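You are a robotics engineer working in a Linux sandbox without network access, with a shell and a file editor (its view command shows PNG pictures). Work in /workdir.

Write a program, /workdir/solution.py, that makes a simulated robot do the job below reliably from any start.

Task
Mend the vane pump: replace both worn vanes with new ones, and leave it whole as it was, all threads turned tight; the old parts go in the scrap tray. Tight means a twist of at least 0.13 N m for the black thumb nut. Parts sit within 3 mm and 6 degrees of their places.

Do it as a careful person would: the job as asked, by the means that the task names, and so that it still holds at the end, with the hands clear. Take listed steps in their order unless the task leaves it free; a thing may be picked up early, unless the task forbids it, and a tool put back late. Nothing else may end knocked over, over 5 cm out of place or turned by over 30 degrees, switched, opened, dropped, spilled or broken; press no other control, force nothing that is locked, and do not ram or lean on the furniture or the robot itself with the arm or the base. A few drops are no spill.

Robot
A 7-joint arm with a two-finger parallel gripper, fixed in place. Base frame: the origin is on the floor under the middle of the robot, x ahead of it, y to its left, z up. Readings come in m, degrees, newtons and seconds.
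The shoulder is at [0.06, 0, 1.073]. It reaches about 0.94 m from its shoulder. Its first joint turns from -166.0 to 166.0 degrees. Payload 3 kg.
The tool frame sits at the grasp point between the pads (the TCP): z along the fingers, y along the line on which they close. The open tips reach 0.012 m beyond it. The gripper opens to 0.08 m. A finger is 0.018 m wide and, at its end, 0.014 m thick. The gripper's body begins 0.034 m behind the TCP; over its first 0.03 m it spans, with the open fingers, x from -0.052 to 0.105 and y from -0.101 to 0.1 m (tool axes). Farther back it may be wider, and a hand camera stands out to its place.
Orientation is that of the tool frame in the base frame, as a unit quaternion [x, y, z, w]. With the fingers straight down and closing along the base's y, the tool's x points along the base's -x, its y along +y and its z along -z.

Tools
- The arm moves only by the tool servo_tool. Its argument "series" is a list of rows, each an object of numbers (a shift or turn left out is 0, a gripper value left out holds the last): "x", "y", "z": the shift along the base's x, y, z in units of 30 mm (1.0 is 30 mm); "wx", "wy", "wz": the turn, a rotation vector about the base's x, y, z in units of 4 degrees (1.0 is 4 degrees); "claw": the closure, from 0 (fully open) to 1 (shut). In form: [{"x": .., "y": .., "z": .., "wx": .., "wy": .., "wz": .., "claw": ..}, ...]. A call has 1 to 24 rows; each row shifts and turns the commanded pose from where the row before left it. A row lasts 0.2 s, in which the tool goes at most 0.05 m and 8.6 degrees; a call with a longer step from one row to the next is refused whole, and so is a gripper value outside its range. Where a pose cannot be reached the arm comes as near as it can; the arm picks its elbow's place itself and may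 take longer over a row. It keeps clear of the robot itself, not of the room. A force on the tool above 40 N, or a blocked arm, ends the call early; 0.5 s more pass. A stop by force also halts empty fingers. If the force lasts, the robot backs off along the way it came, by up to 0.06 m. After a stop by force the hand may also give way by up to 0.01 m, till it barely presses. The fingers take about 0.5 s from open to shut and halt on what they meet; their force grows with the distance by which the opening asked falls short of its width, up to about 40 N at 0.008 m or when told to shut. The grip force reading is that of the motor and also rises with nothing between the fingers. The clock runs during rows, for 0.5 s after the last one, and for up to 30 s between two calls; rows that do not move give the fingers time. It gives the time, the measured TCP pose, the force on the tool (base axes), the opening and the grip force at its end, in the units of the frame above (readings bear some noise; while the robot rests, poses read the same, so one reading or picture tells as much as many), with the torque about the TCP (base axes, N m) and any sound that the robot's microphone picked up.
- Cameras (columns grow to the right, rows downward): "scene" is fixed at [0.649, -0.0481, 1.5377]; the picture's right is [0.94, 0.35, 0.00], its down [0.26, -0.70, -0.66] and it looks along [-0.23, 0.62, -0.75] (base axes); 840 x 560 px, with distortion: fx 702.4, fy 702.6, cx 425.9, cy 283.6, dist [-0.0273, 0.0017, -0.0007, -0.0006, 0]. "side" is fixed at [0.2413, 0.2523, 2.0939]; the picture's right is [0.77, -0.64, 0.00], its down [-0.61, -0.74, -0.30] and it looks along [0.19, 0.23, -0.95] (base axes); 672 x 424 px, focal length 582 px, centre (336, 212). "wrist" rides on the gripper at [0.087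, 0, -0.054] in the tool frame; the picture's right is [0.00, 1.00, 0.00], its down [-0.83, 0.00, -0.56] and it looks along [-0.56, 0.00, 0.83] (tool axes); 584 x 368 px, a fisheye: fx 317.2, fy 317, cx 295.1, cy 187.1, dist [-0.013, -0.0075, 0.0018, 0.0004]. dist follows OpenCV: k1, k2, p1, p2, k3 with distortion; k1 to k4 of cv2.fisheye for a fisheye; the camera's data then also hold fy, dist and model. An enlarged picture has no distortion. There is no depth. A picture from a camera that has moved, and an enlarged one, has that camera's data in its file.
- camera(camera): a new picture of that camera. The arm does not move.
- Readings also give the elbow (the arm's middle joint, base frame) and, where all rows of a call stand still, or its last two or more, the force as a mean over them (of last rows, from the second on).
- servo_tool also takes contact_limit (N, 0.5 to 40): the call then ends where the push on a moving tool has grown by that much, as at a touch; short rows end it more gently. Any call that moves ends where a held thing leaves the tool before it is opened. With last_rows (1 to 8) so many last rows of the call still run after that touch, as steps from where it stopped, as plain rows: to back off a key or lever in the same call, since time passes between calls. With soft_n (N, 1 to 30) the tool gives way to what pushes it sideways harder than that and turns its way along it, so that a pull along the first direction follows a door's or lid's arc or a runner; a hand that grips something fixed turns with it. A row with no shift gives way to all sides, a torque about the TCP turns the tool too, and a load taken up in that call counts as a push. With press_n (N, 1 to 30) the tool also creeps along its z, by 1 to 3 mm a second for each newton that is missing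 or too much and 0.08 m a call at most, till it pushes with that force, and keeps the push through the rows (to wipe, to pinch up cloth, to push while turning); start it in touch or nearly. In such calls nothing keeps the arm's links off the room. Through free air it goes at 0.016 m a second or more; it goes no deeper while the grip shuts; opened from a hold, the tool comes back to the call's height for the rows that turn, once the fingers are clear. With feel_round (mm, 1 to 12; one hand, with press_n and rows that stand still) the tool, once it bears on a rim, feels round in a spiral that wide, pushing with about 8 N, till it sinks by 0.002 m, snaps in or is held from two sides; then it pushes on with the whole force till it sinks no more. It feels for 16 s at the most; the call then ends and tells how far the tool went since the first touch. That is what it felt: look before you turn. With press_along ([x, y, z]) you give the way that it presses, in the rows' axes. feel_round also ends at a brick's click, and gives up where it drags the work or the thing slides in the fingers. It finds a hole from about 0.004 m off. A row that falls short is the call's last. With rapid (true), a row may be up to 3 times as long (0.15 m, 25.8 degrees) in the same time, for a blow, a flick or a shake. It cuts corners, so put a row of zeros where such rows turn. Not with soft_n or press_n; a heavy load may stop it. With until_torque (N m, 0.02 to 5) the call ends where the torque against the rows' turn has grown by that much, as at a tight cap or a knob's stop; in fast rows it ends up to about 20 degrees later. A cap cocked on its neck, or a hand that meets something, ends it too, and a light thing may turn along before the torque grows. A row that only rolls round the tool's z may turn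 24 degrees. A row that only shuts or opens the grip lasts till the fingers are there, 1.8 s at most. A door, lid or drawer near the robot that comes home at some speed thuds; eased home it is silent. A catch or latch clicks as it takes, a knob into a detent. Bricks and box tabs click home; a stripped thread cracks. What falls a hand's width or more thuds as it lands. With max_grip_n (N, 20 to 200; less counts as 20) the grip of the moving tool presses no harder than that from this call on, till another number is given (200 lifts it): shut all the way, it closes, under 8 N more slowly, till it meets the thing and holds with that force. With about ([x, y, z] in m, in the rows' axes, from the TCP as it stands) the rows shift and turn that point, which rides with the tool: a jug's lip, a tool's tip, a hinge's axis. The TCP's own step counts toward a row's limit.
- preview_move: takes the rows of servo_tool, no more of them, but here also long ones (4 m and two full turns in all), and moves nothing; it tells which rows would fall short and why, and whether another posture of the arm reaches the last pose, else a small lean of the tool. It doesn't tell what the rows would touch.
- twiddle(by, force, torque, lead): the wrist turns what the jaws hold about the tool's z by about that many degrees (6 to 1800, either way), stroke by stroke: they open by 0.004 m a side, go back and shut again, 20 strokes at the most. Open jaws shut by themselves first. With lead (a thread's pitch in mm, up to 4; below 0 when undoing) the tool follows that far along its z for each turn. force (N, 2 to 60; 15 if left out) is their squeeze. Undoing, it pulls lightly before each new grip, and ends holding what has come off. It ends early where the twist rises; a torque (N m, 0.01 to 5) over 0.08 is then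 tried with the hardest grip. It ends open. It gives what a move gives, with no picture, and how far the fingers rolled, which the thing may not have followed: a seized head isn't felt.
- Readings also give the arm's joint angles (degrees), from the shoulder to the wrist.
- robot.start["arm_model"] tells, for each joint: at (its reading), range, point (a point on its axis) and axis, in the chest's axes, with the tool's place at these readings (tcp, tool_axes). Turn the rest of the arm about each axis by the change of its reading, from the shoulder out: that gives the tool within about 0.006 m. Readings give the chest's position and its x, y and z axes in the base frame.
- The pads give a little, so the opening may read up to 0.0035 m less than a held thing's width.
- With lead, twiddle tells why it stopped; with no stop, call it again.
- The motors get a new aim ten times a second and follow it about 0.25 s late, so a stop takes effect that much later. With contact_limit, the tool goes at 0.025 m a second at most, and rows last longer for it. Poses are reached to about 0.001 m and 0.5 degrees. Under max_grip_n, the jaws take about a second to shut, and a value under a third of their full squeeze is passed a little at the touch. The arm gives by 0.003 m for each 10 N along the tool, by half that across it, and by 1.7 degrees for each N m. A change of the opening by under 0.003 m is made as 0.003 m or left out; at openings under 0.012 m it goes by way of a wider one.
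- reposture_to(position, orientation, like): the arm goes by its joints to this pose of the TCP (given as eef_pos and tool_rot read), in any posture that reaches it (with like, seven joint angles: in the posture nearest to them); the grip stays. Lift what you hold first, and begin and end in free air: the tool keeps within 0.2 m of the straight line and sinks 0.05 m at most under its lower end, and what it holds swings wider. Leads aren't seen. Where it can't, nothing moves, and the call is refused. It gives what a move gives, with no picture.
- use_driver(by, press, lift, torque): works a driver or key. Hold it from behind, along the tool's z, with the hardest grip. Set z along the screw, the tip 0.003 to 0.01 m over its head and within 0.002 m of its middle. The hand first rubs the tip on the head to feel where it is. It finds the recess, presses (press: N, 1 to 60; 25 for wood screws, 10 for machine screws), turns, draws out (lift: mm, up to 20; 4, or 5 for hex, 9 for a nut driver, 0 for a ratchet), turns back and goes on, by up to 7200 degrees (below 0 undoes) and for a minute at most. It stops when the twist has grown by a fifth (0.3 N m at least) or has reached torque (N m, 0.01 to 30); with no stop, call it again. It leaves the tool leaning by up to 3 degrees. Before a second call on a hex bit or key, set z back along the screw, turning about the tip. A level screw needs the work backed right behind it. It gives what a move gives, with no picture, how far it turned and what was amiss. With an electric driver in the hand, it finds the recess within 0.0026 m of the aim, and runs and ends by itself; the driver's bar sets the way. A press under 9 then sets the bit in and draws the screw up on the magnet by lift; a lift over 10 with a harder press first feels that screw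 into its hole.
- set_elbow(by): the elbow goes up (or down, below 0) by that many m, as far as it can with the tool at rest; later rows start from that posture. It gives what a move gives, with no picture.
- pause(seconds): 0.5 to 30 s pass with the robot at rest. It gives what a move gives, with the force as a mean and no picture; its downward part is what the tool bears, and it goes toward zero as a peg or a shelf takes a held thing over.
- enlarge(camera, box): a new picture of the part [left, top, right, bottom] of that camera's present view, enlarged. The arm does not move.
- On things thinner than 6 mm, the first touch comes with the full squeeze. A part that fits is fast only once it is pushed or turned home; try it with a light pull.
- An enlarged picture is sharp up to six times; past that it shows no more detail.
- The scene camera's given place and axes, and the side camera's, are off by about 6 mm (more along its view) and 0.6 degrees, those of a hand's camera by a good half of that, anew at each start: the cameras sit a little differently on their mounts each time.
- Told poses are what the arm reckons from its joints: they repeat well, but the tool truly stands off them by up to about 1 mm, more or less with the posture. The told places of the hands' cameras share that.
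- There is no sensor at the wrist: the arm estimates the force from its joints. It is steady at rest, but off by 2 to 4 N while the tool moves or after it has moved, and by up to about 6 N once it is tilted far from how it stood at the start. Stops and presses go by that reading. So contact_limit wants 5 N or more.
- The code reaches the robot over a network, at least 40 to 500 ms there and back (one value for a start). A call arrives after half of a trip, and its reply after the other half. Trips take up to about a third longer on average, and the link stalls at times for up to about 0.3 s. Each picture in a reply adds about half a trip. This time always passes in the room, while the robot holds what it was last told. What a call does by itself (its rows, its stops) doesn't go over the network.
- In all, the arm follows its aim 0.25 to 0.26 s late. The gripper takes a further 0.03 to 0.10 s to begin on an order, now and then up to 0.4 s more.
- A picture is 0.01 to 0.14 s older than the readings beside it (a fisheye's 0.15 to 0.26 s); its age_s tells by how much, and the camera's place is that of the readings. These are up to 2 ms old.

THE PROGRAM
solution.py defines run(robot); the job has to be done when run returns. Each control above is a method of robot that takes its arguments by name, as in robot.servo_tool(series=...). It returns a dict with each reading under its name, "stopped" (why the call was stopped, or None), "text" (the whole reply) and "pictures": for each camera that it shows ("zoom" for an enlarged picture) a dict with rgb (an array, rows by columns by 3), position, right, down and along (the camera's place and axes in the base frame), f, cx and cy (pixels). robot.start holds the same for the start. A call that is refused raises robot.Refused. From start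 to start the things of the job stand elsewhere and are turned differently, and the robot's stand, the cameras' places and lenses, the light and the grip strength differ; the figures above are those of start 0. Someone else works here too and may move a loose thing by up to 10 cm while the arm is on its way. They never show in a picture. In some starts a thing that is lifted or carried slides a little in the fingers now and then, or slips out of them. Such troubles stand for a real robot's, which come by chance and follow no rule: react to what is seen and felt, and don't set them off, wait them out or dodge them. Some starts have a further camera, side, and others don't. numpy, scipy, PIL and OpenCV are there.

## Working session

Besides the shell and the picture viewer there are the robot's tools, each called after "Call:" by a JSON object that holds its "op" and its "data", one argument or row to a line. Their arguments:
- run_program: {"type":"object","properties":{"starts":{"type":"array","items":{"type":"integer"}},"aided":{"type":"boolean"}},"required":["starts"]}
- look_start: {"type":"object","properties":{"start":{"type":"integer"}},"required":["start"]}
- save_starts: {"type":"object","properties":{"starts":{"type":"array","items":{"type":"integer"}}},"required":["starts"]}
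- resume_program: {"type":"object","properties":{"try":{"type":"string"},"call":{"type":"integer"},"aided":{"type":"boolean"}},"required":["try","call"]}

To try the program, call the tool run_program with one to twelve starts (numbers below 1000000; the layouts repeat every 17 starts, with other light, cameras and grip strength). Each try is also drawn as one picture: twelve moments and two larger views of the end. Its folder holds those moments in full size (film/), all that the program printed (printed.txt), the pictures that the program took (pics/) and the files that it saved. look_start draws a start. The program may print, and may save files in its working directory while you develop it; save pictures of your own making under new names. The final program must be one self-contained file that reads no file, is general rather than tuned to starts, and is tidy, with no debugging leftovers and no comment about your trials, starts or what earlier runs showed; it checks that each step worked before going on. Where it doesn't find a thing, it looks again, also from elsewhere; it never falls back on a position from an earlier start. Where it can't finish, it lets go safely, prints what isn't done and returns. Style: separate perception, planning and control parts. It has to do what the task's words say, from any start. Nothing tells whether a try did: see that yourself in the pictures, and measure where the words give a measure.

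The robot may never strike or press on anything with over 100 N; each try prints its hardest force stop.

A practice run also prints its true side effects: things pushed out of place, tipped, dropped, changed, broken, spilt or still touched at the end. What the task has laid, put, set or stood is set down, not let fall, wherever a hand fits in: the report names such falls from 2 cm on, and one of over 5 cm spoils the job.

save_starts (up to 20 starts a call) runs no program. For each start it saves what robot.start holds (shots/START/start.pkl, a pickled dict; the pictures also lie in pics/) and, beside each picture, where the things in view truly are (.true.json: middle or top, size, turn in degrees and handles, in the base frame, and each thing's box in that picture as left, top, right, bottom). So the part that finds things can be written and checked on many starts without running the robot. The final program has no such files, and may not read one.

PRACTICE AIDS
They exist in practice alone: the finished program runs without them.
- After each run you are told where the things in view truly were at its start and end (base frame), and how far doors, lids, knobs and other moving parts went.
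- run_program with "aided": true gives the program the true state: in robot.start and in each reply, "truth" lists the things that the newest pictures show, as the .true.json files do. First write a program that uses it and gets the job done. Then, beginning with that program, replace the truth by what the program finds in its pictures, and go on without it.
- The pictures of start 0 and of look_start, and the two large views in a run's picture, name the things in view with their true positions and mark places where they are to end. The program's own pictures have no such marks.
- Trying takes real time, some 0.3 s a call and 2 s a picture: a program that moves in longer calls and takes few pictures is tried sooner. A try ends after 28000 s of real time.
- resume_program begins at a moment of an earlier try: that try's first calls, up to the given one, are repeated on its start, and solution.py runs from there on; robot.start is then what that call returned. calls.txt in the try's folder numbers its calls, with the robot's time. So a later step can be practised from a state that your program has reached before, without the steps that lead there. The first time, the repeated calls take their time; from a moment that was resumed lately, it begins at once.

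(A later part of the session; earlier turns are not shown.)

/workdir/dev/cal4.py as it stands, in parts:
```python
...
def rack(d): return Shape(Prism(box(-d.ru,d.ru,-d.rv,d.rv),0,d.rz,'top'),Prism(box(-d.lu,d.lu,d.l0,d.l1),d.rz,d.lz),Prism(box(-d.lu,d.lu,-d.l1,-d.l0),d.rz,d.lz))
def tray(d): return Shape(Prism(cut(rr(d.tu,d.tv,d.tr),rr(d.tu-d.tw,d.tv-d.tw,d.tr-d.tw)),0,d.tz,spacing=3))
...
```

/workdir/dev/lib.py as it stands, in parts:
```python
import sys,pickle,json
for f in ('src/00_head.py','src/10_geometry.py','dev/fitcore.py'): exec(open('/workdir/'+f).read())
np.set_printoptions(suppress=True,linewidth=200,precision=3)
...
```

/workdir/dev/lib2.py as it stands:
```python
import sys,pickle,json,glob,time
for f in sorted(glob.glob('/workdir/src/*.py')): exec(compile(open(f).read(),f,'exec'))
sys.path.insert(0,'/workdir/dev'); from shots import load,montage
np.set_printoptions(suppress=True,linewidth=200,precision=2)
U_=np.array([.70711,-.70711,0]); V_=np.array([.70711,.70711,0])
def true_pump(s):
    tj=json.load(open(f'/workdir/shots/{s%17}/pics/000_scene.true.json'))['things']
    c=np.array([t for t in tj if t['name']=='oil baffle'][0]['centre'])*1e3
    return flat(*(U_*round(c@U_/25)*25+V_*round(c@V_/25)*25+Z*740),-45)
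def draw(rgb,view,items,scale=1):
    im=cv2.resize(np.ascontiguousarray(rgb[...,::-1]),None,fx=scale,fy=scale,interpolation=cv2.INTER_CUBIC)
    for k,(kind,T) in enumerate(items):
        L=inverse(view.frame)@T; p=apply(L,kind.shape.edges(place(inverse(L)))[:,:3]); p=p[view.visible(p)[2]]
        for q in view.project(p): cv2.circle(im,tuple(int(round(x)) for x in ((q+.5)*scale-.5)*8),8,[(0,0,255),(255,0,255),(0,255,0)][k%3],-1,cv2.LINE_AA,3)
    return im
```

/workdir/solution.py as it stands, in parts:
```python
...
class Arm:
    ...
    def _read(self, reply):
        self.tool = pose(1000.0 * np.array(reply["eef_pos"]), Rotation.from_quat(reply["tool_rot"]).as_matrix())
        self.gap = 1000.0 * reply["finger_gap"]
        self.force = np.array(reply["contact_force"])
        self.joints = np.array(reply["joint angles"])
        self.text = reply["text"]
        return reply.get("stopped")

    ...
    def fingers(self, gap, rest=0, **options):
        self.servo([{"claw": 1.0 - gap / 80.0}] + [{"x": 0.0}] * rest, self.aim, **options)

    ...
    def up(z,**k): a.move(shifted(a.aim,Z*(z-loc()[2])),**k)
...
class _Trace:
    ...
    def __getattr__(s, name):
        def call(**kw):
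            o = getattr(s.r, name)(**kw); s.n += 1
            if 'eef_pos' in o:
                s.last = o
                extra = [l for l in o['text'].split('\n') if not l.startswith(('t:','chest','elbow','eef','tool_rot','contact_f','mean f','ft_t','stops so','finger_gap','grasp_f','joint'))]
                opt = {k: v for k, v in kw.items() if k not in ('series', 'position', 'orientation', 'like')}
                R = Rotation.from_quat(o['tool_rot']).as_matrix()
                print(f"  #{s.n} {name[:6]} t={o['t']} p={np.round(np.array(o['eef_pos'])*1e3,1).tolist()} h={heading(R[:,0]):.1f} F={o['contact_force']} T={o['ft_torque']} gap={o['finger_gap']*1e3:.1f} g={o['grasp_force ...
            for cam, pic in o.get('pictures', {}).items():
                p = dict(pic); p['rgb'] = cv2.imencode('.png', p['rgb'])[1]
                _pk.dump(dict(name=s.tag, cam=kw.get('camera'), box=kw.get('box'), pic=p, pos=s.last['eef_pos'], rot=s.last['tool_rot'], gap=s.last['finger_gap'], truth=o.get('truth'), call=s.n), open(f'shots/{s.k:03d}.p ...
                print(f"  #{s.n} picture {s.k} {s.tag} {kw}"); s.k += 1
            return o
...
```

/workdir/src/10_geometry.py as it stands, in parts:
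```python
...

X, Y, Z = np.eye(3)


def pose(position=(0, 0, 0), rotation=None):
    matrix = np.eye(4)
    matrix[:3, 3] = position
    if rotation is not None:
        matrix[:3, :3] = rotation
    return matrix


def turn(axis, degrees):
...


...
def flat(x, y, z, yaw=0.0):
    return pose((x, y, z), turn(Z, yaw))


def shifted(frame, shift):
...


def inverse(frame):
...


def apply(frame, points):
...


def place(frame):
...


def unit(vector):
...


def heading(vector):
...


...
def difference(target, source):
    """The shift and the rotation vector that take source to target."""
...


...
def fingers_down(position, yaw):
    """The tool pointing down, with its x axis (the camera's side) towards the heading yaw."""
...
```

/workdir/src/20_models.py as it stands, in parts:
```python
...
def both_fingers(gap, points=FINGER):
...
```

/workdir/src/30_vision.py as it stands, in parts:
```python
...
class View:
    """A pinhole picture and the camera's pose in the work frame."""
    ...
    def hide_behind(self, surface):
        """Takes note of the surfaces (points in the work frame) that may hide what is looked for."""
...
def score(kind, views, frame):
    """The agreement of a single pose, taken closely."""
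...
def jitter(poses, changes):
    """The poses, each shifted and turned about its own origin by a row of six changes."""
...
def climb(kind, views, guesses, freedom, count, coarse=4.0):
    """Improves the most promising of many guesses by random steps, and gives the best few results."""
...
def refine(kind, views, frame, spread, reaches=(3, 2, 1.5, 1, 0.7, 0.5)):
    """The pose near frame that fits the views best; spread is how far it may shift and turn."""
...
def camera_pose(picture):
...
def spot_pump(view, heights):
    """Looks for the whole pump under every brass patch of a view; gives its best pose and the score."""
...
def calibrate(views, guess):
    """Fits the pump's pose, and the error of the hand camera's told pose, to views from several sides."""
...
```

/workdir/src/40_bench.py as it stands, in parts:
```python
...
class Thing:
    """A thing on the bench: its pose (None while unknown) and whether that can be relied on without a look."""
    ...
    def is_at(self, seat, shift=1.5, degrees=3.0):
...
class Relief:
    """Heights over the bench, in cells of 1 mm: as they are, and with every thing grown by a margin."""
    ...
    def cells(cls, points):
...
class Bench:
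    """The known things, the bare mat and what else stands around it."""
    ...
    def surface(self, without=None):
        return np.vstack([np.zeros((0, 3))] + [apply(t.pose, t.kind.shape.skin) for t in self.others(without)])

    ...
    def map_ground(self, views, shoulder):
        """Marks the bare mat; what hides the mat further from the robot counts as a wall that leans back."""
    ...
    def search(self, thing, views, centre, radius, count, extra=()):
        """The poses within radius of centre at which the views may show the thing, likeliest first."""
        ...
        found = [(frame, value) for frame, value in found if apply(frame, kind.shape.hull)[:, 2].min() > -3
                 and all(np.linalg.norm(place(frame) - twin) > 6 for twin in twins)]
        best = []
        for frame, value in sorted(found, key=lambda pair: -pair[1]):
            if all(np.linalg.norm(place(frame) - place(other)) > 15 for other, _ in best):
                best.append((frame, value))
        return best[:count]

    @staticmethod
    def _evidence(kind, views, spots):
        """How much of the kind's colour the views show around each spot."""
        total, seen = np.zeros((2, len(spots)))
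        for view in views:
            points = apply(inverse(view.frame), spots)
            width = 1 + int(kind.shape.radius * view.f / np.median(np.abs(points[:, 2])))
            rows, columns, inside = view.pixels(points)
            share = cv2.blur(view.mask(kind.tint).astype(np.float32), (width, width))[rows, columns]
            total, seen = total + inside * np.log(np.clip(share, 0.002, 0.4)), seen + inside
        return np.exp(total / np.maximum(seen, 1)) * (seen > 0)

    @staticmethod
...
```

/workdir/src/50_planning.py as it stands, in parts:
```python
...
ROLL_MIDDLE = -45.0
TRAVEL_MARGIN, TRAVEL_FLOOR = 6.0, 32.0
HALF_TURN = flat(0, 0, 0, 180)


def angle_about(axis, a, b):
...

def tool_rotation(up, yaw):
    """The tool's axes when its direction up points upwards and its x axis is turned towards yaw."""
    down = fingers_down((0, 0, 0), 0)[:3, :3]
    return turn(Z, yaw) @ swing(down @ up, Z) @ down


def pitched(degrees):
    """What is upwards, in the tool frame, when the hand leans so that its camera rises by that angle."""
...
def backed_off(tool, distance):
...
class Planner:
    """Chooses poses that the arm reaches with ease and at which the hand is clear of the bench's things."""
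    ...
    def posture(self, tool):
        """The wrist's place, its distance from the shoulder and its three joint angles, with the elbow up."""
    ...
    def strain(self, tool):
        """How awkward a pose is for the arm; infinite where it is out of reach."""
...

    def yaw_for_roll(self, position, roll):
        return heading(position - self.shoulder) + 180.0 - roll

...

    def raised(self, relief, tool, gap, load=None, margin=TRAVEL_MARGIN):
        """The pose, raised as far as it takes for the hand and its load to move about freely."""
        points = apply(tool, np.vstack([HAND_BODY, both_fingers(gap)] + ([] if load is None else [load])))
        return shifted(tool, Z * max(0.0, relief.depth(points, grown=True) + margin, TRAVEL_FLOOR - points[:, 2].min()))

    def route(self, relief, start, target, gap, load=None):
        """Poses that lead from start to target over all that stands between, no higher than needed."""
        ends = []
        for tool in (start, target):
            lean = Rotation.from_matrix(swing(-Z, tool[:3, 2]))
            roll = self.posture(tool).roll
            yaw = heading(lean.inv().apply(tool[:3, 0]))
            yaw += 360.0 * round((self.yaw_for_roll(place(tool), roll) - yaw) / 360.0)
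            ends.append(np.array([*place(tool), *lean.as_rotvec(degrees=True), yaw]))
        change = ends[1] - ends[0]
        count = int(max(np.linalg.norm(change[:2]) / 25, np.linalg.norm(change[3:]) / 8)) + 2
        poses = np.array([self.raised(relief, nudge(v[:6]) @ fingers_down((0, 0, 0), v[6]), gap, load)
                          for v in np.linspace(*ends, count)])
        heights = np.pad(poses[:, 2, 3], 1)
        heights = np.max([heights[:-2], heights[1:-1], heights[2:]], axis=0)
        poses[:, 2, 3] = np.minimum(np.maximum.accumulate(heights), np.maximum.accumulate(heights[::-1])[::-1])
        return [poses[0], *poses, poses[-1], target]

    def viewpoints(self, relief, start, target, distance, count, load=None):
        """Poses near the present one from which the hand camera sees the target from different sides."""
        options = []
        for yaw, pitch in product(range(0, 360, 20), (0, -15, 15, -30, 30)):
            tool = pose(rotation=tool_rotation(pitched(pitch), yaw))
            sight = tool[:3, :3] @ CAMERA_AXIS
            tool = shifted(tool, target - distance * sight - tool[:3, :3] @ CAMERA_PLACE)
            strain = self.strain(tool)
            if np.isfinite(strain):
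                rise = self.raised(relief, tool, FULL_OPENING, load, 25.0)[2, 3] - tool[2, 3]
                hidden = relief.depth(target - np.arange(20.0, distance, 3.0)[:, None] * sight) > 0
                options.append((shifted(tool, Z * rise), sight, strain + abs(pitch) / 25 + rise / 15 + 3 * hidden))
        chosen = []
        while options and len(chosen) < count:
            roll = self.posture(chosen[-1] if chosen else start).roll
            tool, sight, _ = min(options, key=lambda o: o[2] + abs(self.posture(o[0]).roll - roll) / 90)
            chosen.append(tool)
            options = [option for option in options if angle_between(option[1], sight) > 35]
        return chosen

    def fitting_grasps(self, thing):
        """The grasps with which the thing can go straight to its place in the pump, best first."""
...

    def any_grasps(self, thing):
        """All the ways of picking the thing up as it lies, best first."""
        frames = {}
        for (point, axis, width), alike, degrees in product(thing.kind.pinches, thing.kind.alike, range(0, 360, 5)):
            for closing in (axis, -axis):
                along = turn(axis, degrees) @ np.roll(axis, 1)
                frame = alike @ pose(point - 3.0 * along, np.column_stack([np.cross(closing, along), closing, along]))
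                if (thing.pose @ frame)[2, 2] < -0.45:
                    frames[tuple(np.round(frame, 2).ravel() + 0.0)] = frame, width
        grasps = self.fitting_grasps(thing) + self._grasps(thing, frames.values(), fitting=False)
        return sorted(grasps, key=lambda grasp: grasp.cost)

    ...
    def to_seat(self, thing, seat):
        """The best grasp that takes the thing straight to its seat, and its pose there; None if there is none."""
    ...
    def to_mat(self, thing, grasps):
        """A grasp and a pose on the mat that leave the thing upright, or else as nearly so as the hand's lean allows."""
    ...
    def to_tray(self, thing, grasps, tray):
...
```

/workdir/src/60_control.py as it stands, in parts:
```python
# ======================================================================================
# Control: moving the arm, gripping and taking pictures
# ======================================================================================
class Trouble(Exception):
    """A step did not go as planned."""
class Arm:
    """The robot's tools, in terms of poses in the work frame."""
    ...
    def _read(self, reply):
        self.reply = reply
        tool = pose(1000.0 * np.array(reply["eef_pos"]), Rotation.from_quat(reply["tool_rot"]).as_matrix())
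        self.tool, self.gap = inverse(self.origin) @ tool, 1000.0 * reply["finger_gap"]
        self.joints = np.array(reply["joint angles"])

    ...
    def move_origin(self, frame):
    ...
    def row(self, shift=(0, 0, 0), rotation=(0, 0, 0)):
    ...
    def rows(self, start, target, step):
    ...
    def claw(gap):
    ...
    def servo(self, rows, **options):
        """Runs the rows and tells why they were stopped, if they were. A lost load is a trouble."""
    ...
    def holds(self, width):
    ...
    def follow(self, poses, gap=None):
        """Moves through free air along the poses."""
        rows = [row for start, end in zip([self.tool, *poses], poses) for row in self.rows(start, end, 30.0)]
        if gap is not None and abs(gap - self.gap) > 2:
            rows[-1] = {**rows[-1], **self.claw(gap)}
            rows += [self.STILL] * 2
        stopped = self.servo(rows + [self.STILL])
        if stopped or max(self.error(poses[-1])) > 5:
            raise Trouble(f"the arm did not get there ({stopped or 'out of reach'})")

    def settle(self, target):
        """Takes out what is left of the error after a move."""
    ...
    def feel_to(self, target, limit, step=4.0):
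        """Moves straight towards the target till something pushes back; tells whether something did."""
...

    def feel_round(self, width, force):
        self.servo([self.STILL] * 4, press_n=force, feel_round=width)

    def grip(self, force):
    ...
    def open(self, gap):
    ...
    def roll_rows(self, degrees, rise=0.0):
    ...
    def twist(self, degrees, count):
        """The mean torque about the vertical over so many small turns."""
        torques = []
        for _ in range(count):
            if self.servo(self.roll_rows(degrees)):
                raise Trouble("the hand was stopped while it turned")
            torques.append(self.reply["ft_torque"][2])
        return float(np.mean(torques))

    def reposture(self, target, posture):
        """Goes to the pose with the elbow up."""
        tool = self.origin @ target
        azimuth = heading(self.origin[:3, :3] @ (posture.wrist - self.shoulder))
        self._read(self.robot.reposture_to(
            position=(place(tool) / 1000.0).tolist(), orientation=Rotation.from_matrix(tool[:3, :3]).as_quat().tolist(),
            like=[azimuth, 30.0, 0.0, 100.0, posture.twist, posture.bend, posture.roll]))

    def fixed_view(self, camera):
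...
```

```bash
cd /workdir && python - <<'E'
s=open('src/50_planning.py').read()
s=s.replace('''    def raised(self, relief, tool, gap, load=None, margin=TRAVEL_MARGIN):
        """The pose, raised as far as it takes for the hand and its load to move about freely."""
        points = apply(tool, np.vstack([HAND_BODY, both_fingers(gap)] + ([] if load is None else [load])))
''','''    @staticmethod
    def raised(relief, tool, load=NO_POINTS, margin=TRAVEL_MARGIN):
        """The pose, raised as far as it takes for the hand, however far open, and its load to move about freely."""
        points = apply(tool, np.vstack([HAND_SWEEP, load]))
''')
s=s.replace("def route(self, relief, start, target, gap, load=None):","def route(self, relief, start, target, load):").replace("v[6]), gap, load)","v[6]), load)")
s=s.replace("count, load=None):","count, load):").replace("self.raised(relief, tool, FULL_OPENING, load, 25.0)","self.raised(relief, tool, load, 25.0)")
s=s.replace("HALF_TURN = flat(0, 0, 0, 180)\n","HALF_TURN = flat(0, 0, 0, 180)\nHAND_SWEEP = np.vstack([HAND_BODY] + [both_fingers(gap)[::2] for gap in (0, 27, 54, FULL_OPENING)])\n")
open('src/50_planning.py','w').write(s)
s=open('src/10_geometry.py').read()
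s=s.replace("X, Y, Z = np.eye(3)\n","X, Y, Z = np.eye(3)\nNO_POINTS = np.zeros((0, 3))\n")
open('src/10_geometry.py','w').write(s)
for f in ('src/30_vision.py','src/40_bench.py'):
    s=open(f).read().replace("np.zeros((0, 3))","NO_POINTS"); open(f,'w').write(s)
s=open('src/60_control.py').read()
s=s.replace('''        if gap is not None and abs(gap - self.gap) > 2:
            rows[-1] = {**rows[-1], **self.claw(gap)}
            rows += [self.STILL] * 2
''','''        if gap is not None and abs(gap - self.gap) > 1:
            risen = len(self.rows(self.tool, poses[0], 30.0))
            rows.insert(risen + 1, self.claw(gap))
''')
open('src/60_control.py','w').write(s)
E
cat > src/70_job.py <<'E'


# ======================================================================================
# Skills: looking, carrying and turning, each with its checks
# ======================================================================================

class Worker:
    """Puts perception, planning and control together."""

    SURE_SCORE, FAIR_SCORE = 0.6, 0.42
    GRIP_FORCE, NUT_GRIP_FORCE, HARDEST_GRIP = 30, 25, 200
    STROKE, NUT_OPENING, PITCH = 264.0, 32.0, 1.0

    def __init__(self, robot):
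        self.arm, self.bench = Arm(robot), Bench()
        self.thing = self.grasp = None

    @property
    def planner(self):
        return Planner(self.bench, self.arm.shoulder)

    @property
    def load(self):
        return apply(self.grasp.hold, self.thing.kind.shape.skin[::7]) if self.thing else NO_POINTS

    # ---- Moving about

    def hover(self, tool):
        return self.planner.raised(self.bench.relief(self.thing), tool, self.load)

    def travel(self, target, gap=None):
        self.arm.follow(self.planner.route(self.bench.relief(self.thing), self.arm.tool, target, self.load), gap)

    def rise(self):
        """Lifts the hand straight up till it is clear; tells whether it got there."""
        return not self.arm.feel_to(self.hover(shifted(self.arm.tool, 5 * Z)), 20, 5.0)

    def above_pump(self, height, roll=ROLL_MIDDLE):
        return fingers_down(height * Z, self.planner.yaw_for_roll(np.zeros(3), roll))

    def straighten_arm(self):
        """Brings the elbow back up, high above the bench, if it has wandered to one side."""
        if abs(self.arm.joints[2]) > 25 or abs(self.arm.joints[4]) > 70:
            self.arm.follow([pose([*place(self.arm.tool)[:2], 260.0], self.arm.tool[:3, :3])])
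            target = self.above_pump(260.0)
            self.arm.reposture(target, self.planner.posture(target))

    # ---- Looking

    def distant_views(self):
        """Views of the whole bench: those of the start, then new ones with the arm swung aside."""
        arm = self.arm
        for name, picture in arm.robot.start["pictures"].items():
            if name != "wrist":
                yield View(picture, inverse(arm.origin) @ camera_pose(picture))
        for degrees in (-25, -25, 75):
            pivot, tool = pose(arm.shoulder), shifted(arm.tool, Z * (arm.shoulder - place(arm.tool))[2])
            arm.follow([pivot @ flat(0, 0, 0, degrees * share) @ inverse(pivot) @ tool for share in (0, 0.3, 0.6, 1)])
            yield arm.fixed_view("scene")
            yield arm.view()

    def find_pump(self):
        """Sets the work frame on the pump and calibrates the hand camera on it."""
        arm = self.arm
        for view in self.distant_views():
            guess, value = spot_pump(view, arm.shoulder[2] + np.arange(-520, -120, 20))
            if value < self.FAIR_SCORE:
                continue
            arm.move_origin(guess)
            self.travel(self.above_pump(max(arm.tool[2, 3], 280.0), 90), FULL_OPENING)
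            views = []
            for roll in (90, 0, -90, -180):
                self.travel(self.above_pump(150.0, roll))
                views.append(arm.view(25 * Z, 105))
            pump, error = calibrate(views, np.eye(4))
            for view in views:
                view.frame = view.frame @ error
            if min(score(WHOLE_PUMP, [view], pump) for view in views) > self.SURE_SCORE:
                arm.move_origin(pump)
                excess = self.feel_baffle_height()
                arm.move_origin(pose(excess * Z))
                arm.camera_error = error @ pose(excess * views[0].frame[2, :3])
                return
        raise Trouble("the pump is not to be seen")

    def feel_baffle_height(self):
        """How much higher than expected the shut fingertips meet the baffle's top."""
        touching = BAFFLE_Z + 7 + 12
        self.travel(self.above_pump(touching + 22), 0.0)
        heights = [np.inf]
        while self.arm.feel_to(self.above_pump(touching - 14), 6, 2.0) and len(heights) < 5:
            heights.append(self.arm.tool[2, 3])
            self.arm.follow([self.above_pump(heights[-1] + 4)])
            if abs(heights[-1] - heights[-2]) < 0.6:
                self.arm.follow([self.above_pump(touching + 30)])
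                return np.mean(heights[-2:]) - touching
        raise Trouble("the baffle's top is not to be felt")

    def survey(self):
        """Three wide views of the bench from high up."""
        views, shoulder = [], self.arm.shoulder * [1, 1, 0]
        for degrees in (-22, 0, 22):
            spot = shoulder + turn(Z, degrees) @ (50 * unit(shoulder) - shoulder) + 290 * Z
            self.travel(pose(spot, tool_rotation(pitched(15), self.planner.yaw_for_roll(spot, 0))), FULL_OPENING)
            views.append(self.arm.view())
        return views

    def look(self, target, radius):
        """Views of a place from two sides."""
        views, relief = [], self.bench.relief(self.thing)
        for tool in self.planner.viewpoints(relief, self.arm.tool, target, max(150, 2 * radius), 2, self.load):
            self.travel(tool, None if self.thing else FULL_OPENING)
            views.append(self.arm.view(target, radius))
        return views

    def ready_for(self, thing, views):
        """Tells the views what may hide the thing."""
        surface = self.bench.surface(thing)
        for view in views:
            view.hide_behind(np.vstack([surface, view.fingers]))
        return views

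    def inspect(self, thing, guess):
        """The thing's pose near a guess, and its score, from a close look."""
        views = self.ready_for(thing, self.look(place(guess), thing.kind.shape.radius + 25))
        if not views:
            return guess, 0.0
        best = self.bench.fit(thing.kind, views, guess)
        if best[1] < self.SURE_SCORE + 0.1:
            found = self.bench.search(thing, views, place(guess), 25, 2, [guess, best[0]])
            best = max([best, *found], key=lambda pair: pair[1])
        return best

    def guesses(self, thing, views):
        """Poses at which the thing may be: where it was, then ever further afield."""
        def seen_in(zone_views, centre, radius):
            found = self.bench.search(thing, self.ready_for(thing, zone_views), centre, radius, 2) if zone_views else []
            return [frame for frame, value in found if value > 0.3]

        if views:
            yield from seen_in(views, np.zeros(3), 420)
        last = np.zeros(3) if thing.pose is None else place(thing.pose) * [1, 1, 0]
        if thing.pose is not None:
            yield thing.pose
            yield from seen_in(self.look(last + 20 * Z, 135), last, 135)
        zones = [np.array([x, y, 0.0]) for x in (-300, -100, 100, 300) for y in (-130, 70)]
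        for centre in sorted(zones, key=lambda zone: np.linalg.norm(zone - last)):
            yield from seen_in(self.look(centre, 135), centre, 135)

    def locate(self, thing, views=()):
        """Makes sure of where the thing is."""
        if thing.sure:
            return
        best, best_score = None, 0.0
        for looks, guess in enumerate(self.guesses(thing, views)):
            frame, value = self.inspect(thing, guess)
            if value > best_score:
                best, best_score = frame, value
            if best_score > max(self.SURE_SCORE - 0.05 * looks, self.FAIR_SCORE):
                break
        if best_score < self.FAIR_SCORE:
            raise Trouble(f"the {thing.kind.name} is not to be seen")
        thing.pose, thing.sure = best, True

    # ---- Carrying

    def pick(self, thing, grasp):
        arm, before = self.arm, backed_off(grasp.tool, grasp.back)
        hover = self.hover(before)
        self.travel(hover, grasp.opening)
        arm.settle(hover)
        thing.sure = False
        touched = (grasp.back > 0 and arm.feel_to(before, 8)) or arm.feel_to(grasp.tool, 8)
        if touched and arm.error(grasp.tool)[0] > 3:
            raise Trouble("something is in the way of the fingers")
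        if not touched:
            arm.settle(grasp.tool)
        off = place(inverse(arm.tool) @ grasp.tool) * [1, 0, 1]
        arm.grip(self.GRIP_FORCE)
        if not arm.holds(grasp.width):
            arm.open(grasp.opening)
            raise Trouble("the fingers missed it")
        self.thing, self.grasp, arm.width_held = thing, grasp._replace(hold=shifted(grasp.hold, off)), grasp.width
        start = arm.tool
        if not self.rise():
            arm.feel_to(start, 8)
            self.release()
            raise Trouble("it does not come free")

    def release(self):
        thing, grasp = self.thing, self.grasp
        thing.pose, self.thing, self.grasp = self.arm.tool @ grasp.hold, None, None
        self.arm.open(grasp.opening)
        self.rise()

    def put(self, tool):
        """Sets the held thing down where the tool's pose brings it."""
        arm = self.arm
        self.travel(self.hover(tool))
        if not arm.feel_to(shifted(tool, 6 * Z), 7):
            arm.feel_to(shifted(tool, -6 * Z), 6, 2.0)
        if arm.tool[2, 3] > tool[2, 3] + 10:
            self.bench.mat[Relief.cells(apply(tool, self.load))] = False
            raise Trouble("something lies where it was to be put")
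        self.release()

    def check_hold(self):
        """Looks at the held thing and takes note if it has slid in the fingers."""
        kind, hold, tool = self.thing.kind, self.grasp.hold, self.arm.tool
        view = self.arm.view(place(tool @ hold), kind.shape.radius + 20)
        view.frame = inverse(tool) @ view.frame
        view.hide_behind(apply(inverse(tool), view.fingers))
        slides = np.random.default_rng(0).normal(size=(3000, 6)) * [4, 0, 4, 0, 5, 0]
        slid = climb(kind, [view], jitter(np.array([hold] * 3000), slides), [1, 0, 1, 0, 1, 0], 1, 2.0)[0]
        kept, slid = [refine(kind, [view], frame, [1, 0.3, 1, 0.2, 1, 0.5], (1, 0.7, 0.5)) for frame in (hold, slid)]
        if score(kind, [view], slid) > max(score(kind, [view], kept) + 0.08, self.FAIR_SCORE):
            self.grasp = self.grasp._replace(hold=slid)

    def insert(self, goal):
        """Lowers the held thing on to its studs or into its slot, feeling round wherever it catches."""
        arm, light = self.arm, self.thing.kind.shape.radius < 20
        self.travel(self.hover(goal @ inverse(self.grasp.hold)))
        self.check_hold()
        target = goal @ inverse(self.grasp.hold)
        hover = self.hover(target)
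        arm.settle(hover)

        def height():
            return arm.tool[2, 3] - target[2, 3]

        for width in (2, 3, 3, 4, 5):
            arm.feel_to(shifted(arm.tool, -Z * (height() + 2.5)), *((6, 2.0) if light else (8, 3.0)))
            caught = height()
            if caught < 1.5:
                break
            arm.feel_round(width, 6 if light else 8)
            if height() < 1.5 or (caught < 4.5 and height() > caught - 0.5):
                break
        if height() > 4.5:
            raise Trouble("it does not go in")
        self.release()

    def recover(self):
        """Gets the hand empty and clear after a trouble."""
        arm = self.arm
        try:
            if self.thing and arm.width_held:
                self.rise()
                plan = self.planner.to_mat(self.thing, [self.grasp._replace(tool=arm.tool)])
                if plan:
                    self.put(plan[1])
        except Trouble:
            pass
        try:
            if self.thing and arm.width_held:
                arm.feel_to(shifted(arm.tool, -Z * arm.tool[2, 3]), 8)
        except Trouble:
            pass
        if self.thing:
            self.release()
        else:
            self.rise()

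    # ---- Turning a nut

    def stroke_start(self, nut, way):
        """Brings the open fingers round the nut, with the wrist wound back for a stroke that way (1 undoes)."""
        spot = np.array([np.sign(nut.pose[0, 3]) * STUD_X, 0.0, NUT_Z + (15.0 if way > 0 else 16.2)])
        start = fingers_down(spot, self.planner.yaw_for_roll(spot, ROLL_MIDDLE + way * self.STROKE / 2))
        hover = self.hover(start)
        self.travel(hover, self.NUT_OPENING + 4)
        self.arm.settle(hover)
        nut.sure = False
        if self.arm.feel_to(start, 8):
            raise Trouble("something is in the way of the fingers")
        self.arm.settle(start)
        return start

    def strokes(self, start, turns):
        """Turns the nut between the fingers by at least so many turns (above 0 undoes), following its thread."""
        arm, way = self.arm, np.sign(turns)
        for stroke in range(int(np.ceil(abs(turns) * 360 / self.STROKE))):
            press = 1.2 if way < 0 and stroke < 2 else 0.0
            force = self.HARDEST_GRIP if way > 0 and stroke == 0 else self.NUT_GRIP_FORCE
            lead = way * self.PITCH * self.STROKE / 360
            forth = arm.rows(arm.tool, start, 30.0) + [arm.claw(0), arm.row(-press * Z)]
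            stopped = arm.servo(forth + arm.roll_rows(way * self.STROKE, lead), max_grip_n=force)
            held = arm.holds(NUT.grip[1])
            if stopped or not held:
                arm.open(self.NUT_OPENING)
                raise Trouble(stopped or "the nut is not between the fingers")
            if arm.servo([arm.claw(self.NUT_OPENING)] + arm.roll_rows(-way * self.STROKE, press - lead)):
                raise Trouble("the hand was stopped while it turned")

    def tighten(self, start):
        """Turns the nut on with the hardest grip, in which it slips once tight, and gives the torque that this takes."""
        arm, degrees, count = self.arm, -6.0, 12
        arm.settle(start)
        idle = arm.twist(degrees, count)
        arm.servo(arm.roll_rows(-degrees * (count + 4)))
        arm.grip(self.HARDEST_GRIP)
        arm.twist(4 * degrees, 1)
        loaded = arm.twist(degrees, count)
        arm.open(self.NUT_OPENING)
        return loaded - idle


# ======================================================================================
# The job: a list of steps, each repeated till its result is seen
# ======================================================================================

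class Job(Worker):
    """Each step looks at how things stand, and either finds its work done (True) or takes it further."""

    ROUNDS = 12
    NUT_TRAVEL, TIGHT, VANE_X = 6.3, 0.15, 12.85

    def __init__(self, robot):
        super().__init__(robot)
        self.nut_seats = [flat(side * STUD_X, 0, NUT_Z) for side in (1, -1)]
        self.vane_seats = [flat(side * self.VANE_X, ROTOR_Y, VANE_Z) for side in (1, -1)]
        self.part_seats = [pose(height * Z) for height in (RING_Z, COVER_Z, BAFFLE_Z)]
        self.nuts = [Thing(NUT, seat) for seat in self.nut_seats]
        self.worn = [Thing(WORN_VANE, seat) for seat in self.vane_seats]
        self.parts = [Thing(kind, seat) for kind, seat in zip((RING, COVER, BAFFLE), self.part_seats)]
        self.tray, self.rack, self.new = Thing(TRAY), Thing(RACK), [Thing(NEW_VANE), Thing(NEW_VANE)]
        self.torques = {}

    def steps(self):
        yield "find the pump", self.meet_pump, ()
        yield "find the scrap tray and the new vanes", self.take_stock, ()
        for nut, seat in zip(self.nuts, self.nut_seats):
            yield "take a thumb nut off", self.take_off_nut, (nut, seat)
        for part in reversed(self.parts):
            yield f"take the {part.kind.name} off", self.take_off, (part,)
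        for vane in self.worn:
            yield "put a worn vane in the scrap tray", self.scrap, (vane,)
        for vane, seat in zip(self.new, self.vane_seats):
            yield "put a new vane in the rotor", self.fit_vane, (vane, seat)
        yield "push the new vanes home", self.close_vanes, ()
        for part, seat in zip(self.parts, self.part_seats):
            yield f"put the {part.kind.name} back", self.fit, (part, seat)
        for nut, seat in zip(self.nuts, self.nut_seats):
            yield "screw a thumb nut on tight", self.screw_on, (nut, seat)
        for vane in self.worn:
            yield "see that a worn vane is still in the scrap tray", self.check_scrap, (vane,)
        yield "see that the pump is whole", self.check_pump, ()

    def run(self):
        steps = list(self.steps())
        while steps and self.achieve(*steps[0]):
            steps.pop(0)
        try:
            self.arm.follow([shifted(self.arm.tool, Z * max(0.0, 220 - self.arm.tool[2, 3]))], FULL_OPENING)
        except Trouble as trouble:
            print(f"The hand did not get clear: {trouble}.")
        print("Not done: " + "; ".join(name for name, _, _ in steps) + "." if steps else "The pump is mended.")

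    def achieve(self, name, step, arguments):
        for _ in range(self.ROUNDS):
            try:
                self.straighten_arm()
                if step(*arguments):
                    return True
            except (Trouble, self.arm.robot.Refused) as trouble:
                print(f"Trouble in the step '{name}': {trouble}.")
                self.recover()
        return False

    def meet_pump(self):
        self.find_pump()
        self.bench.things = [Thing(BASE, np.eye(4)), *self.nuts, *self.worn, *self.parts, self.tray, self.rack, *self.new]
        return True

    def take_stock(self):
        views = self.survey()
        self.bench.map_ground(self.ready_for(None, views), self.arm.shoulder)
        self.locate(self.tray, views)
        self.locate(self.rack, views)
        self.bench.map_ground(self.ready_for(None, views), self.arm.shoulder)
        close = self.look(place(self.rack.pose), RACK.shape.radius + 15)
        for vane in self.new:
            found = self.bench.search(vane, self.ready_for(vane, close), place(self.rack.pose), 50, 1)
            vane.pose = found[0][0] if found and found[0][1] > self.FAIR_SCORE else self.rack.pose
        return True

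    def move_to_mat(self, thing):
        plan = self.planner.to_mat(thing, self.planner.fitting_grasps(thing)) if self.is_seated(thing) else None
        plan = plan or self.planner.to_mat(thing, self.planner.any_grasps(thing))
        if not plan:
            thing.sure = False
            raise Trouble(f"the {thing.kind.name} cannot be taken as it lies")
        self.pick(thing, plan[0])
        self.put(plan[1])

    @staticmethod
    def is_seated(thing):
        return thing.pose[2, 2] > 0.99

    @staticmethod
    def on_pump(thing):
        return (np.abs(apply(thing.pose, thing.kind.shape.hull)[:, :2]) < 78).all(axis=1).any()

    def take_off(self, thing):
        self.locate(thing)
        if self.on_pump(thing):
            self.move_to_mat(thing)
        thing.sure = False
        return True

    def take_off_nut(self, nut, seat):
        self.locate(nut)
        if nut.is_at(seat, [3, 3, self.NUT_TRAVEL + 2], 10):
            turns = (NUT_Z + self.NUT_TRAVEL - nut.pose[2, 3]) / self.PITCH
            self.strokes(self.stroke_start(nut, 1), max(turns, 0) + 0.8)
            nut.pose, nut.sure = shifted(seat, self.NUT_TRAVEL * Z), True
            self.rise()
        return self.take_off(nut)

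    def in_tray(self, vane):
        points = apply(inverse(self.tray.pose) @ vane.pose, vane.kind.shape.hull)
        return (np.abs(points[:, :2]) < [64, 49]).all() and points[:, 2].min() < 0

    def scrap(self, vane):
        self.locate(vane)
        self.tray.sure = False
        self.locate(self.tray)
        if self.in_tray(vane):
            return True
        plan = (self.planner.to_tray(vane, self.planner.fitting_grasps(vane), self.tray)
                or self.planner.to_tray(vane, self.planner.any_grasps(vane), self.tray))
        if not plan:
            self.move_to_mat(vane)
            return False
        self.pick(vane, plan[0]._replace(opening=plan[0].opening))
        self.put(plan[1])
        return False

    def check_scrap(self, vane):
        vane.sure = False
        return self.scrap(vane)

    def fit(self, thing, seat, play=(3, 3, 2)):
        self.locate(thing)
        if thing.is_at(seat, play, 5):
            thing.pose = seat
            return True
        plan = self.planner.to_seat(thing, seat)
        if plan:
            self.pick(thing, plan[0])
            self.insert(plan[1])
        else:
            self.move_to_mat(thing)
        return False

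    def fit_vane(self, vane, seat):
        return self.fit(vane, shifted(seat, 1.3 * np.sign(seat[0, 3]) * X), (7, 2, 2.5))

    def close_vanes(self):
        """Pinches both vanes towards the shaft, so that the ring goes over them."""
        arm = self.arm
        tool = min((fingers_down((0, ROTOR_Y - 4.5, 43), yaw) for yaw in (-90, 90)), key=self.planner.strain)
        self.travel(self.hover(tool), 64.0)
        if arm.feel_to(tool, 8):
            raise Trouble("something is in the way of the fingers")
        arm.grip(20)
        span = arm.gap
        arm.open(56.0)
        self.rise()
        for vane, seat in zip(self.new, self.vane_seats):
            vane.pose = seat
        return 40.5 < span < 43.8

    def screw_on(self, nut, seat):
        self.locate(nut)
        if not nut.is_at(seat, [3, 3, self.NUT_TRAVEL + 2], 8):
            self.fit(nut, shifted(seat, self.NUT_TRAVEL * Z))
            return False
        left = nut.pose[2, 3] - NUT_Z
        if left < 1.3 and self.torques.get(nut, 0) > self.TIGHT:
            nut.pose = seat
            return True
        start = self.stroke_start(nut, -1)
        self.strokes(start, -(max(left, 0) / self.PITCH + 1.2))
        self.torques[nut] = self.tighten(start)
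        print(f"A thumb nut takes {self.torques[nut]:.2f} N m.")
        nut.pose = seat
        self.rise()
        return False

    def check_pump(self):
        views = self.look(30 * Z, 100)
        return bool(views) and score(WHOLE_PUMP, views, refine(WHOLE_PUMP, views, np.eye(4), [1] * 6)) > self.SURE_SCORE


def run(robot):
    Job(robot).run()
E
cat > dev/trace2.py <<'E'


# ---- development wrapper
import pickle as _pk, os as _os, sys as _sys, time as _time, traceback as _tb, functools as _ft
_J = [None]
def _p(T):
    if T is None: return None
    return f"{np.round(place(T),1).tolist()} h={heading(T[:3,0]):.0f} z={np.round(T[:3,2],2).tolist()}"
class _Trace:
    def __init__(s, robot):
        s.r = robot; s.start = robot.start; s.Refused = robot.Refused; s.last = robot.start; s.n = 0; s.tag = ''; s.k = 0; s.truth = None
        _os.makedirs('shots', exist_ok=True)
    def __getattr__(s, name):
        def call(**kw):
            o = getattr(s.r, name)(**kw); s.n += 1; j = _J[0]
            if 'eef_pos' in o:
                s.last = o
                extra = [l for l in o['text'].split('\n') if not l.startswith(('t:','chest','elbow','eef','tool_rot','contact_f','mean f','ft_t','stops so','finger_gap','grasp_f','joint'))]
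                opt = {k: v for k, v in kw.items() if k not in ('series', 'position', 'orientation', 'like')}
                T = inverse(j.arm.origin) @ pose(1e3*np.array(o['eef_pos']), Rotation.from_quat(o['tool_rot']).as_matrix())
                print(f"    #{s.n} {name[:6]}{len(kw.get('series',''))} t={o['t']} {_p(T)} F={o['contact_force']} T={o['ft_torque'][2]} gap={o['finger_gap']*1e3:.1f} q={[int(x) for x in o['joint angles']]}", opt or '', ' '.join(extra)[:200])
            for cam, pic in o.get('pictures', {}).items():
                p = dict(pic); p['rgb'] = cv2.imencode('.png', p['rgb'])[1]
                if o.get('truth') is not None: s.truth = o['truth']
                _pk.dump(dict(name=s.tag, pic=p, tool=j.arm.tool, gap=j.arm.gap, origin=j.arm.origin, error=j.arm.camera_error, truth=o.get('truth'), call=s.n, shoulder=j.arm.shoulder,
                              things=[(t.kind.name, t.pose) for t in j.bench.things], held=j.thing and (j.thing.kind.name, j.grasp.hold)), open(f'shots/{s.k:03d}.pkl', 'wb'))
                print(f"    #{s.n} picture {s.k} {s.tag} {kw}"); s.k += 1
            return o
        return call
def _truth(kind, T):
    j = _J[0]; L = [t for t in (j.arm.robot.truth or []) if kind.name in t['name']]
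    if not L or T is None: return ''
    P = [apply(inverse(j.arm.origin), 1e3*np.array(t.get('centre', t.get('top')))) for t in L]; i = int(np.argmin([np.linalg.norm(p - place(T)) for p in P]))
    return f"TRUE err {np.round(place(T)-P[i],1).tolist()} yaw {L[i]['yaw']-heading(j.arm.origin[:3,0]):.0f} tilt {L[i].get('tilt')}"
def _wrap(cls, name, before=None, after=None):
    f = getattr(cls, name)
    def g(s, *a, **k):
        if before: before(s, *a, **k)
        t = _time.process_time(); r = f(s, *a, **k)
        if after: after(s, r, _time.process_time() - t, *a, **k)
        return r
    setattr(cls, name, g)
def _tag(s, t): s.arm.robot.tag = t
_wrap(Job, 'achieve', lambda s, n, *a: print(f" STEP {n} t={s.arm.reply['t']} #{s.arm.robot.n}"))
_wrap(Worker, 'find_pump', lambda s: _tag(s, 'pump'), lambda s, r, t: print('  ORIGIN', np.round(place(s.arm.origin) @ turn(Z, -45), 2), round(heading(s.arm.origin[:3, 0]), 2), 'camera', *difference(s.arm.camera_error, np.eye(4))))
_wrap(Worker, 'feel_baffle_height', None, lambda s, r, t: print('  EXCESS', r))
_wrap(Worker, 'survey', lambda s: _tag(s, 'survey'))
_wrap(Worker, 'locate', lambda s, th, *a: _tag(s, 'find ' + th.kind.name))
_wrap(Worker, 'inspect', lambda s, th, g: _tag(s, 'inspect ' + th.kind.name), lambda s, r, t, th, g: (print(f"  INSPECT {th.kind.name} {r[1]:.2f} {_p(r[0])} {_truth(th.kind, r[0])} cpu {t:.1f} pic {s.arm.robot.k-1}"), _tag(s, 'find ' + th.kind.name)))
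_wrap(Bench, 'search', None, lambda s, r, t, th, v, c, rad, *a: print(f"  SEARCH {th.kind.name} r{rad} {[(np.round(place(f)).tolist(), round(x, 2)) for f, x in r]} cpu {t:.1f} pic {_J[0].arm.robot.k-1}"))
_wrap(Worker, 'pick', lambda s, th, g: print(f"  PICK {th.kind.name} {_p(g.tool)} w={g.width} o={g.opening} back={g.back} cost={g.cost:.1f} fit={g.fitting}"))
_wrap(Worker, 'put', lambda s, T: print(f"  PUT {_p(T)} thing {_p(T @ s.grasp.hold)}"))
_wrap(Worker, 'check_hold', lambda s: (_tag(s, 'hold ' + s.thing.kind.name), setattr(s, '_h', s.grasp.hold)), lambda s, r, t: print('  HOLD', *difference(s.grasp.hold, s._h), _truth(s.thing.kind, s.arm.tool @ s.grasp.hold), 'pic', s.arm.robot.k-1))
_wrap(Worker, 'release', lambda s: print(f"  RELEASE {_p(s.arm.tool @ s.grasp.hold)}"))
_wrap(Arm, 'feel_round', lambda s, *a: print(f"  FEEL from {_p(s.tool)}"), lambda s, r, t, *a: print(f"  FEEL to {_p(s.tool)}"))
for _n in ('to_mat', 'any_grasps', 'to_tray'): _wrap(Planner, _n, None, lambda s, r, t, *a, n=_n: t > 3 and print(f'  SLOW {n} {t:.1f}'))
def run(robot):
    np.set_printoptions(suppress=True, linewidth=200, precision=2)
    out = _sys.stdout; _sys.stdout = open('log.txt', 'w', buffering=1)
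    try:
        _J[0] = j = Job(_Trace(robot)); globals().get('_main', Job.run)(j)
    except Exception: print('CRASH', _tb.format_exc().replace('\n', '\n ')); 
    finally:
        _sys.stdout.close(); _sys.stdout = out
        print(''.join([l[:110].rstrip() + '\n' for l in open('log.txt') if l[:1] not in ' #'][-3:]), end='')
E
cat > tmp/t3.py <<'E'
exec(open('/workdir/dev/lib2.py').read())
import re
P=true_pump(2); sh=apply(inverse(P),[60,0,1073]); pl=Planner(Bench(),sh); print(sh)
for e in load('010_start2','whole|lean'):
    T=inverse(P)@pose(1e3*np.array(e['pos']),Rotation.from_quat(e['rot']).as_matrix()); p=pl.posture(T)
    l=[l for l in open('runs/010_start2/log.txt') if l.startswith(f"  #{e['call']-1} ")]
    print(np.array(p[1:]),round(pl.strain(T),2),re.search(r'q=\[.*?\]',l[0]).group(0))
E
python tmp/t3.py; cat > mk.sh <<'E'
#!/bin/bash
# mk.sh [dev files...]: builds solution.py
cd /workdir; cat src/*.py "$@" > solution.py; python -m py_compile solution.py && wc -l solution.py
E
chmod +x mk.sh
```

```text
[  -7.57 -682.58  333.  ]
[595.62   0.08  49.24 -90.69] 0.0 q=[42, 35, 2, 95, -1, 49, -89]
[495.87   1.54  13.27  -1.79] 0.54 q=[58, 27, -12, 119, 20, 14, -15]
[675.68 -12.99  77.68 -35.8 ] 0.2 q=[57, 51, -12, 67, -3, 76, -40]
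[ 594.75   -0.18   48.76 -150.66] 0.01 q=[35, 36, 10, 95, -8, 49, -146]
[605.6   12.79  70.27 110.61] inf q=[88, 64, -60, 88, 59, 91, 86]
[ 622.91   35.8    62.36 -138.12] 0.0 q=[5, 53, 17, 88, 20, 57, -130]
[ 638.19   40.72   73.18 -139.81] 0.0 q=[1, 56, 20, 83, 23, 67, -131]
[ 655.73   45.25   84.74 -140.43] 0.01 q=[-5, 62, 28, 77, 22, 76, -130]
[621.66  47.55  65.81  41.87] 0.0 q=[0, 55, 20, 88, 30, 58, 49]
[643.5   54.92  80.07  38.98] 0.0 q=[-6, 63, 27, 81, 31, 69, 47]
[665.01  61.58  94.82  39.25] 0.07 q=[-9, 70, 28, 73, 37, 82, 46]
```

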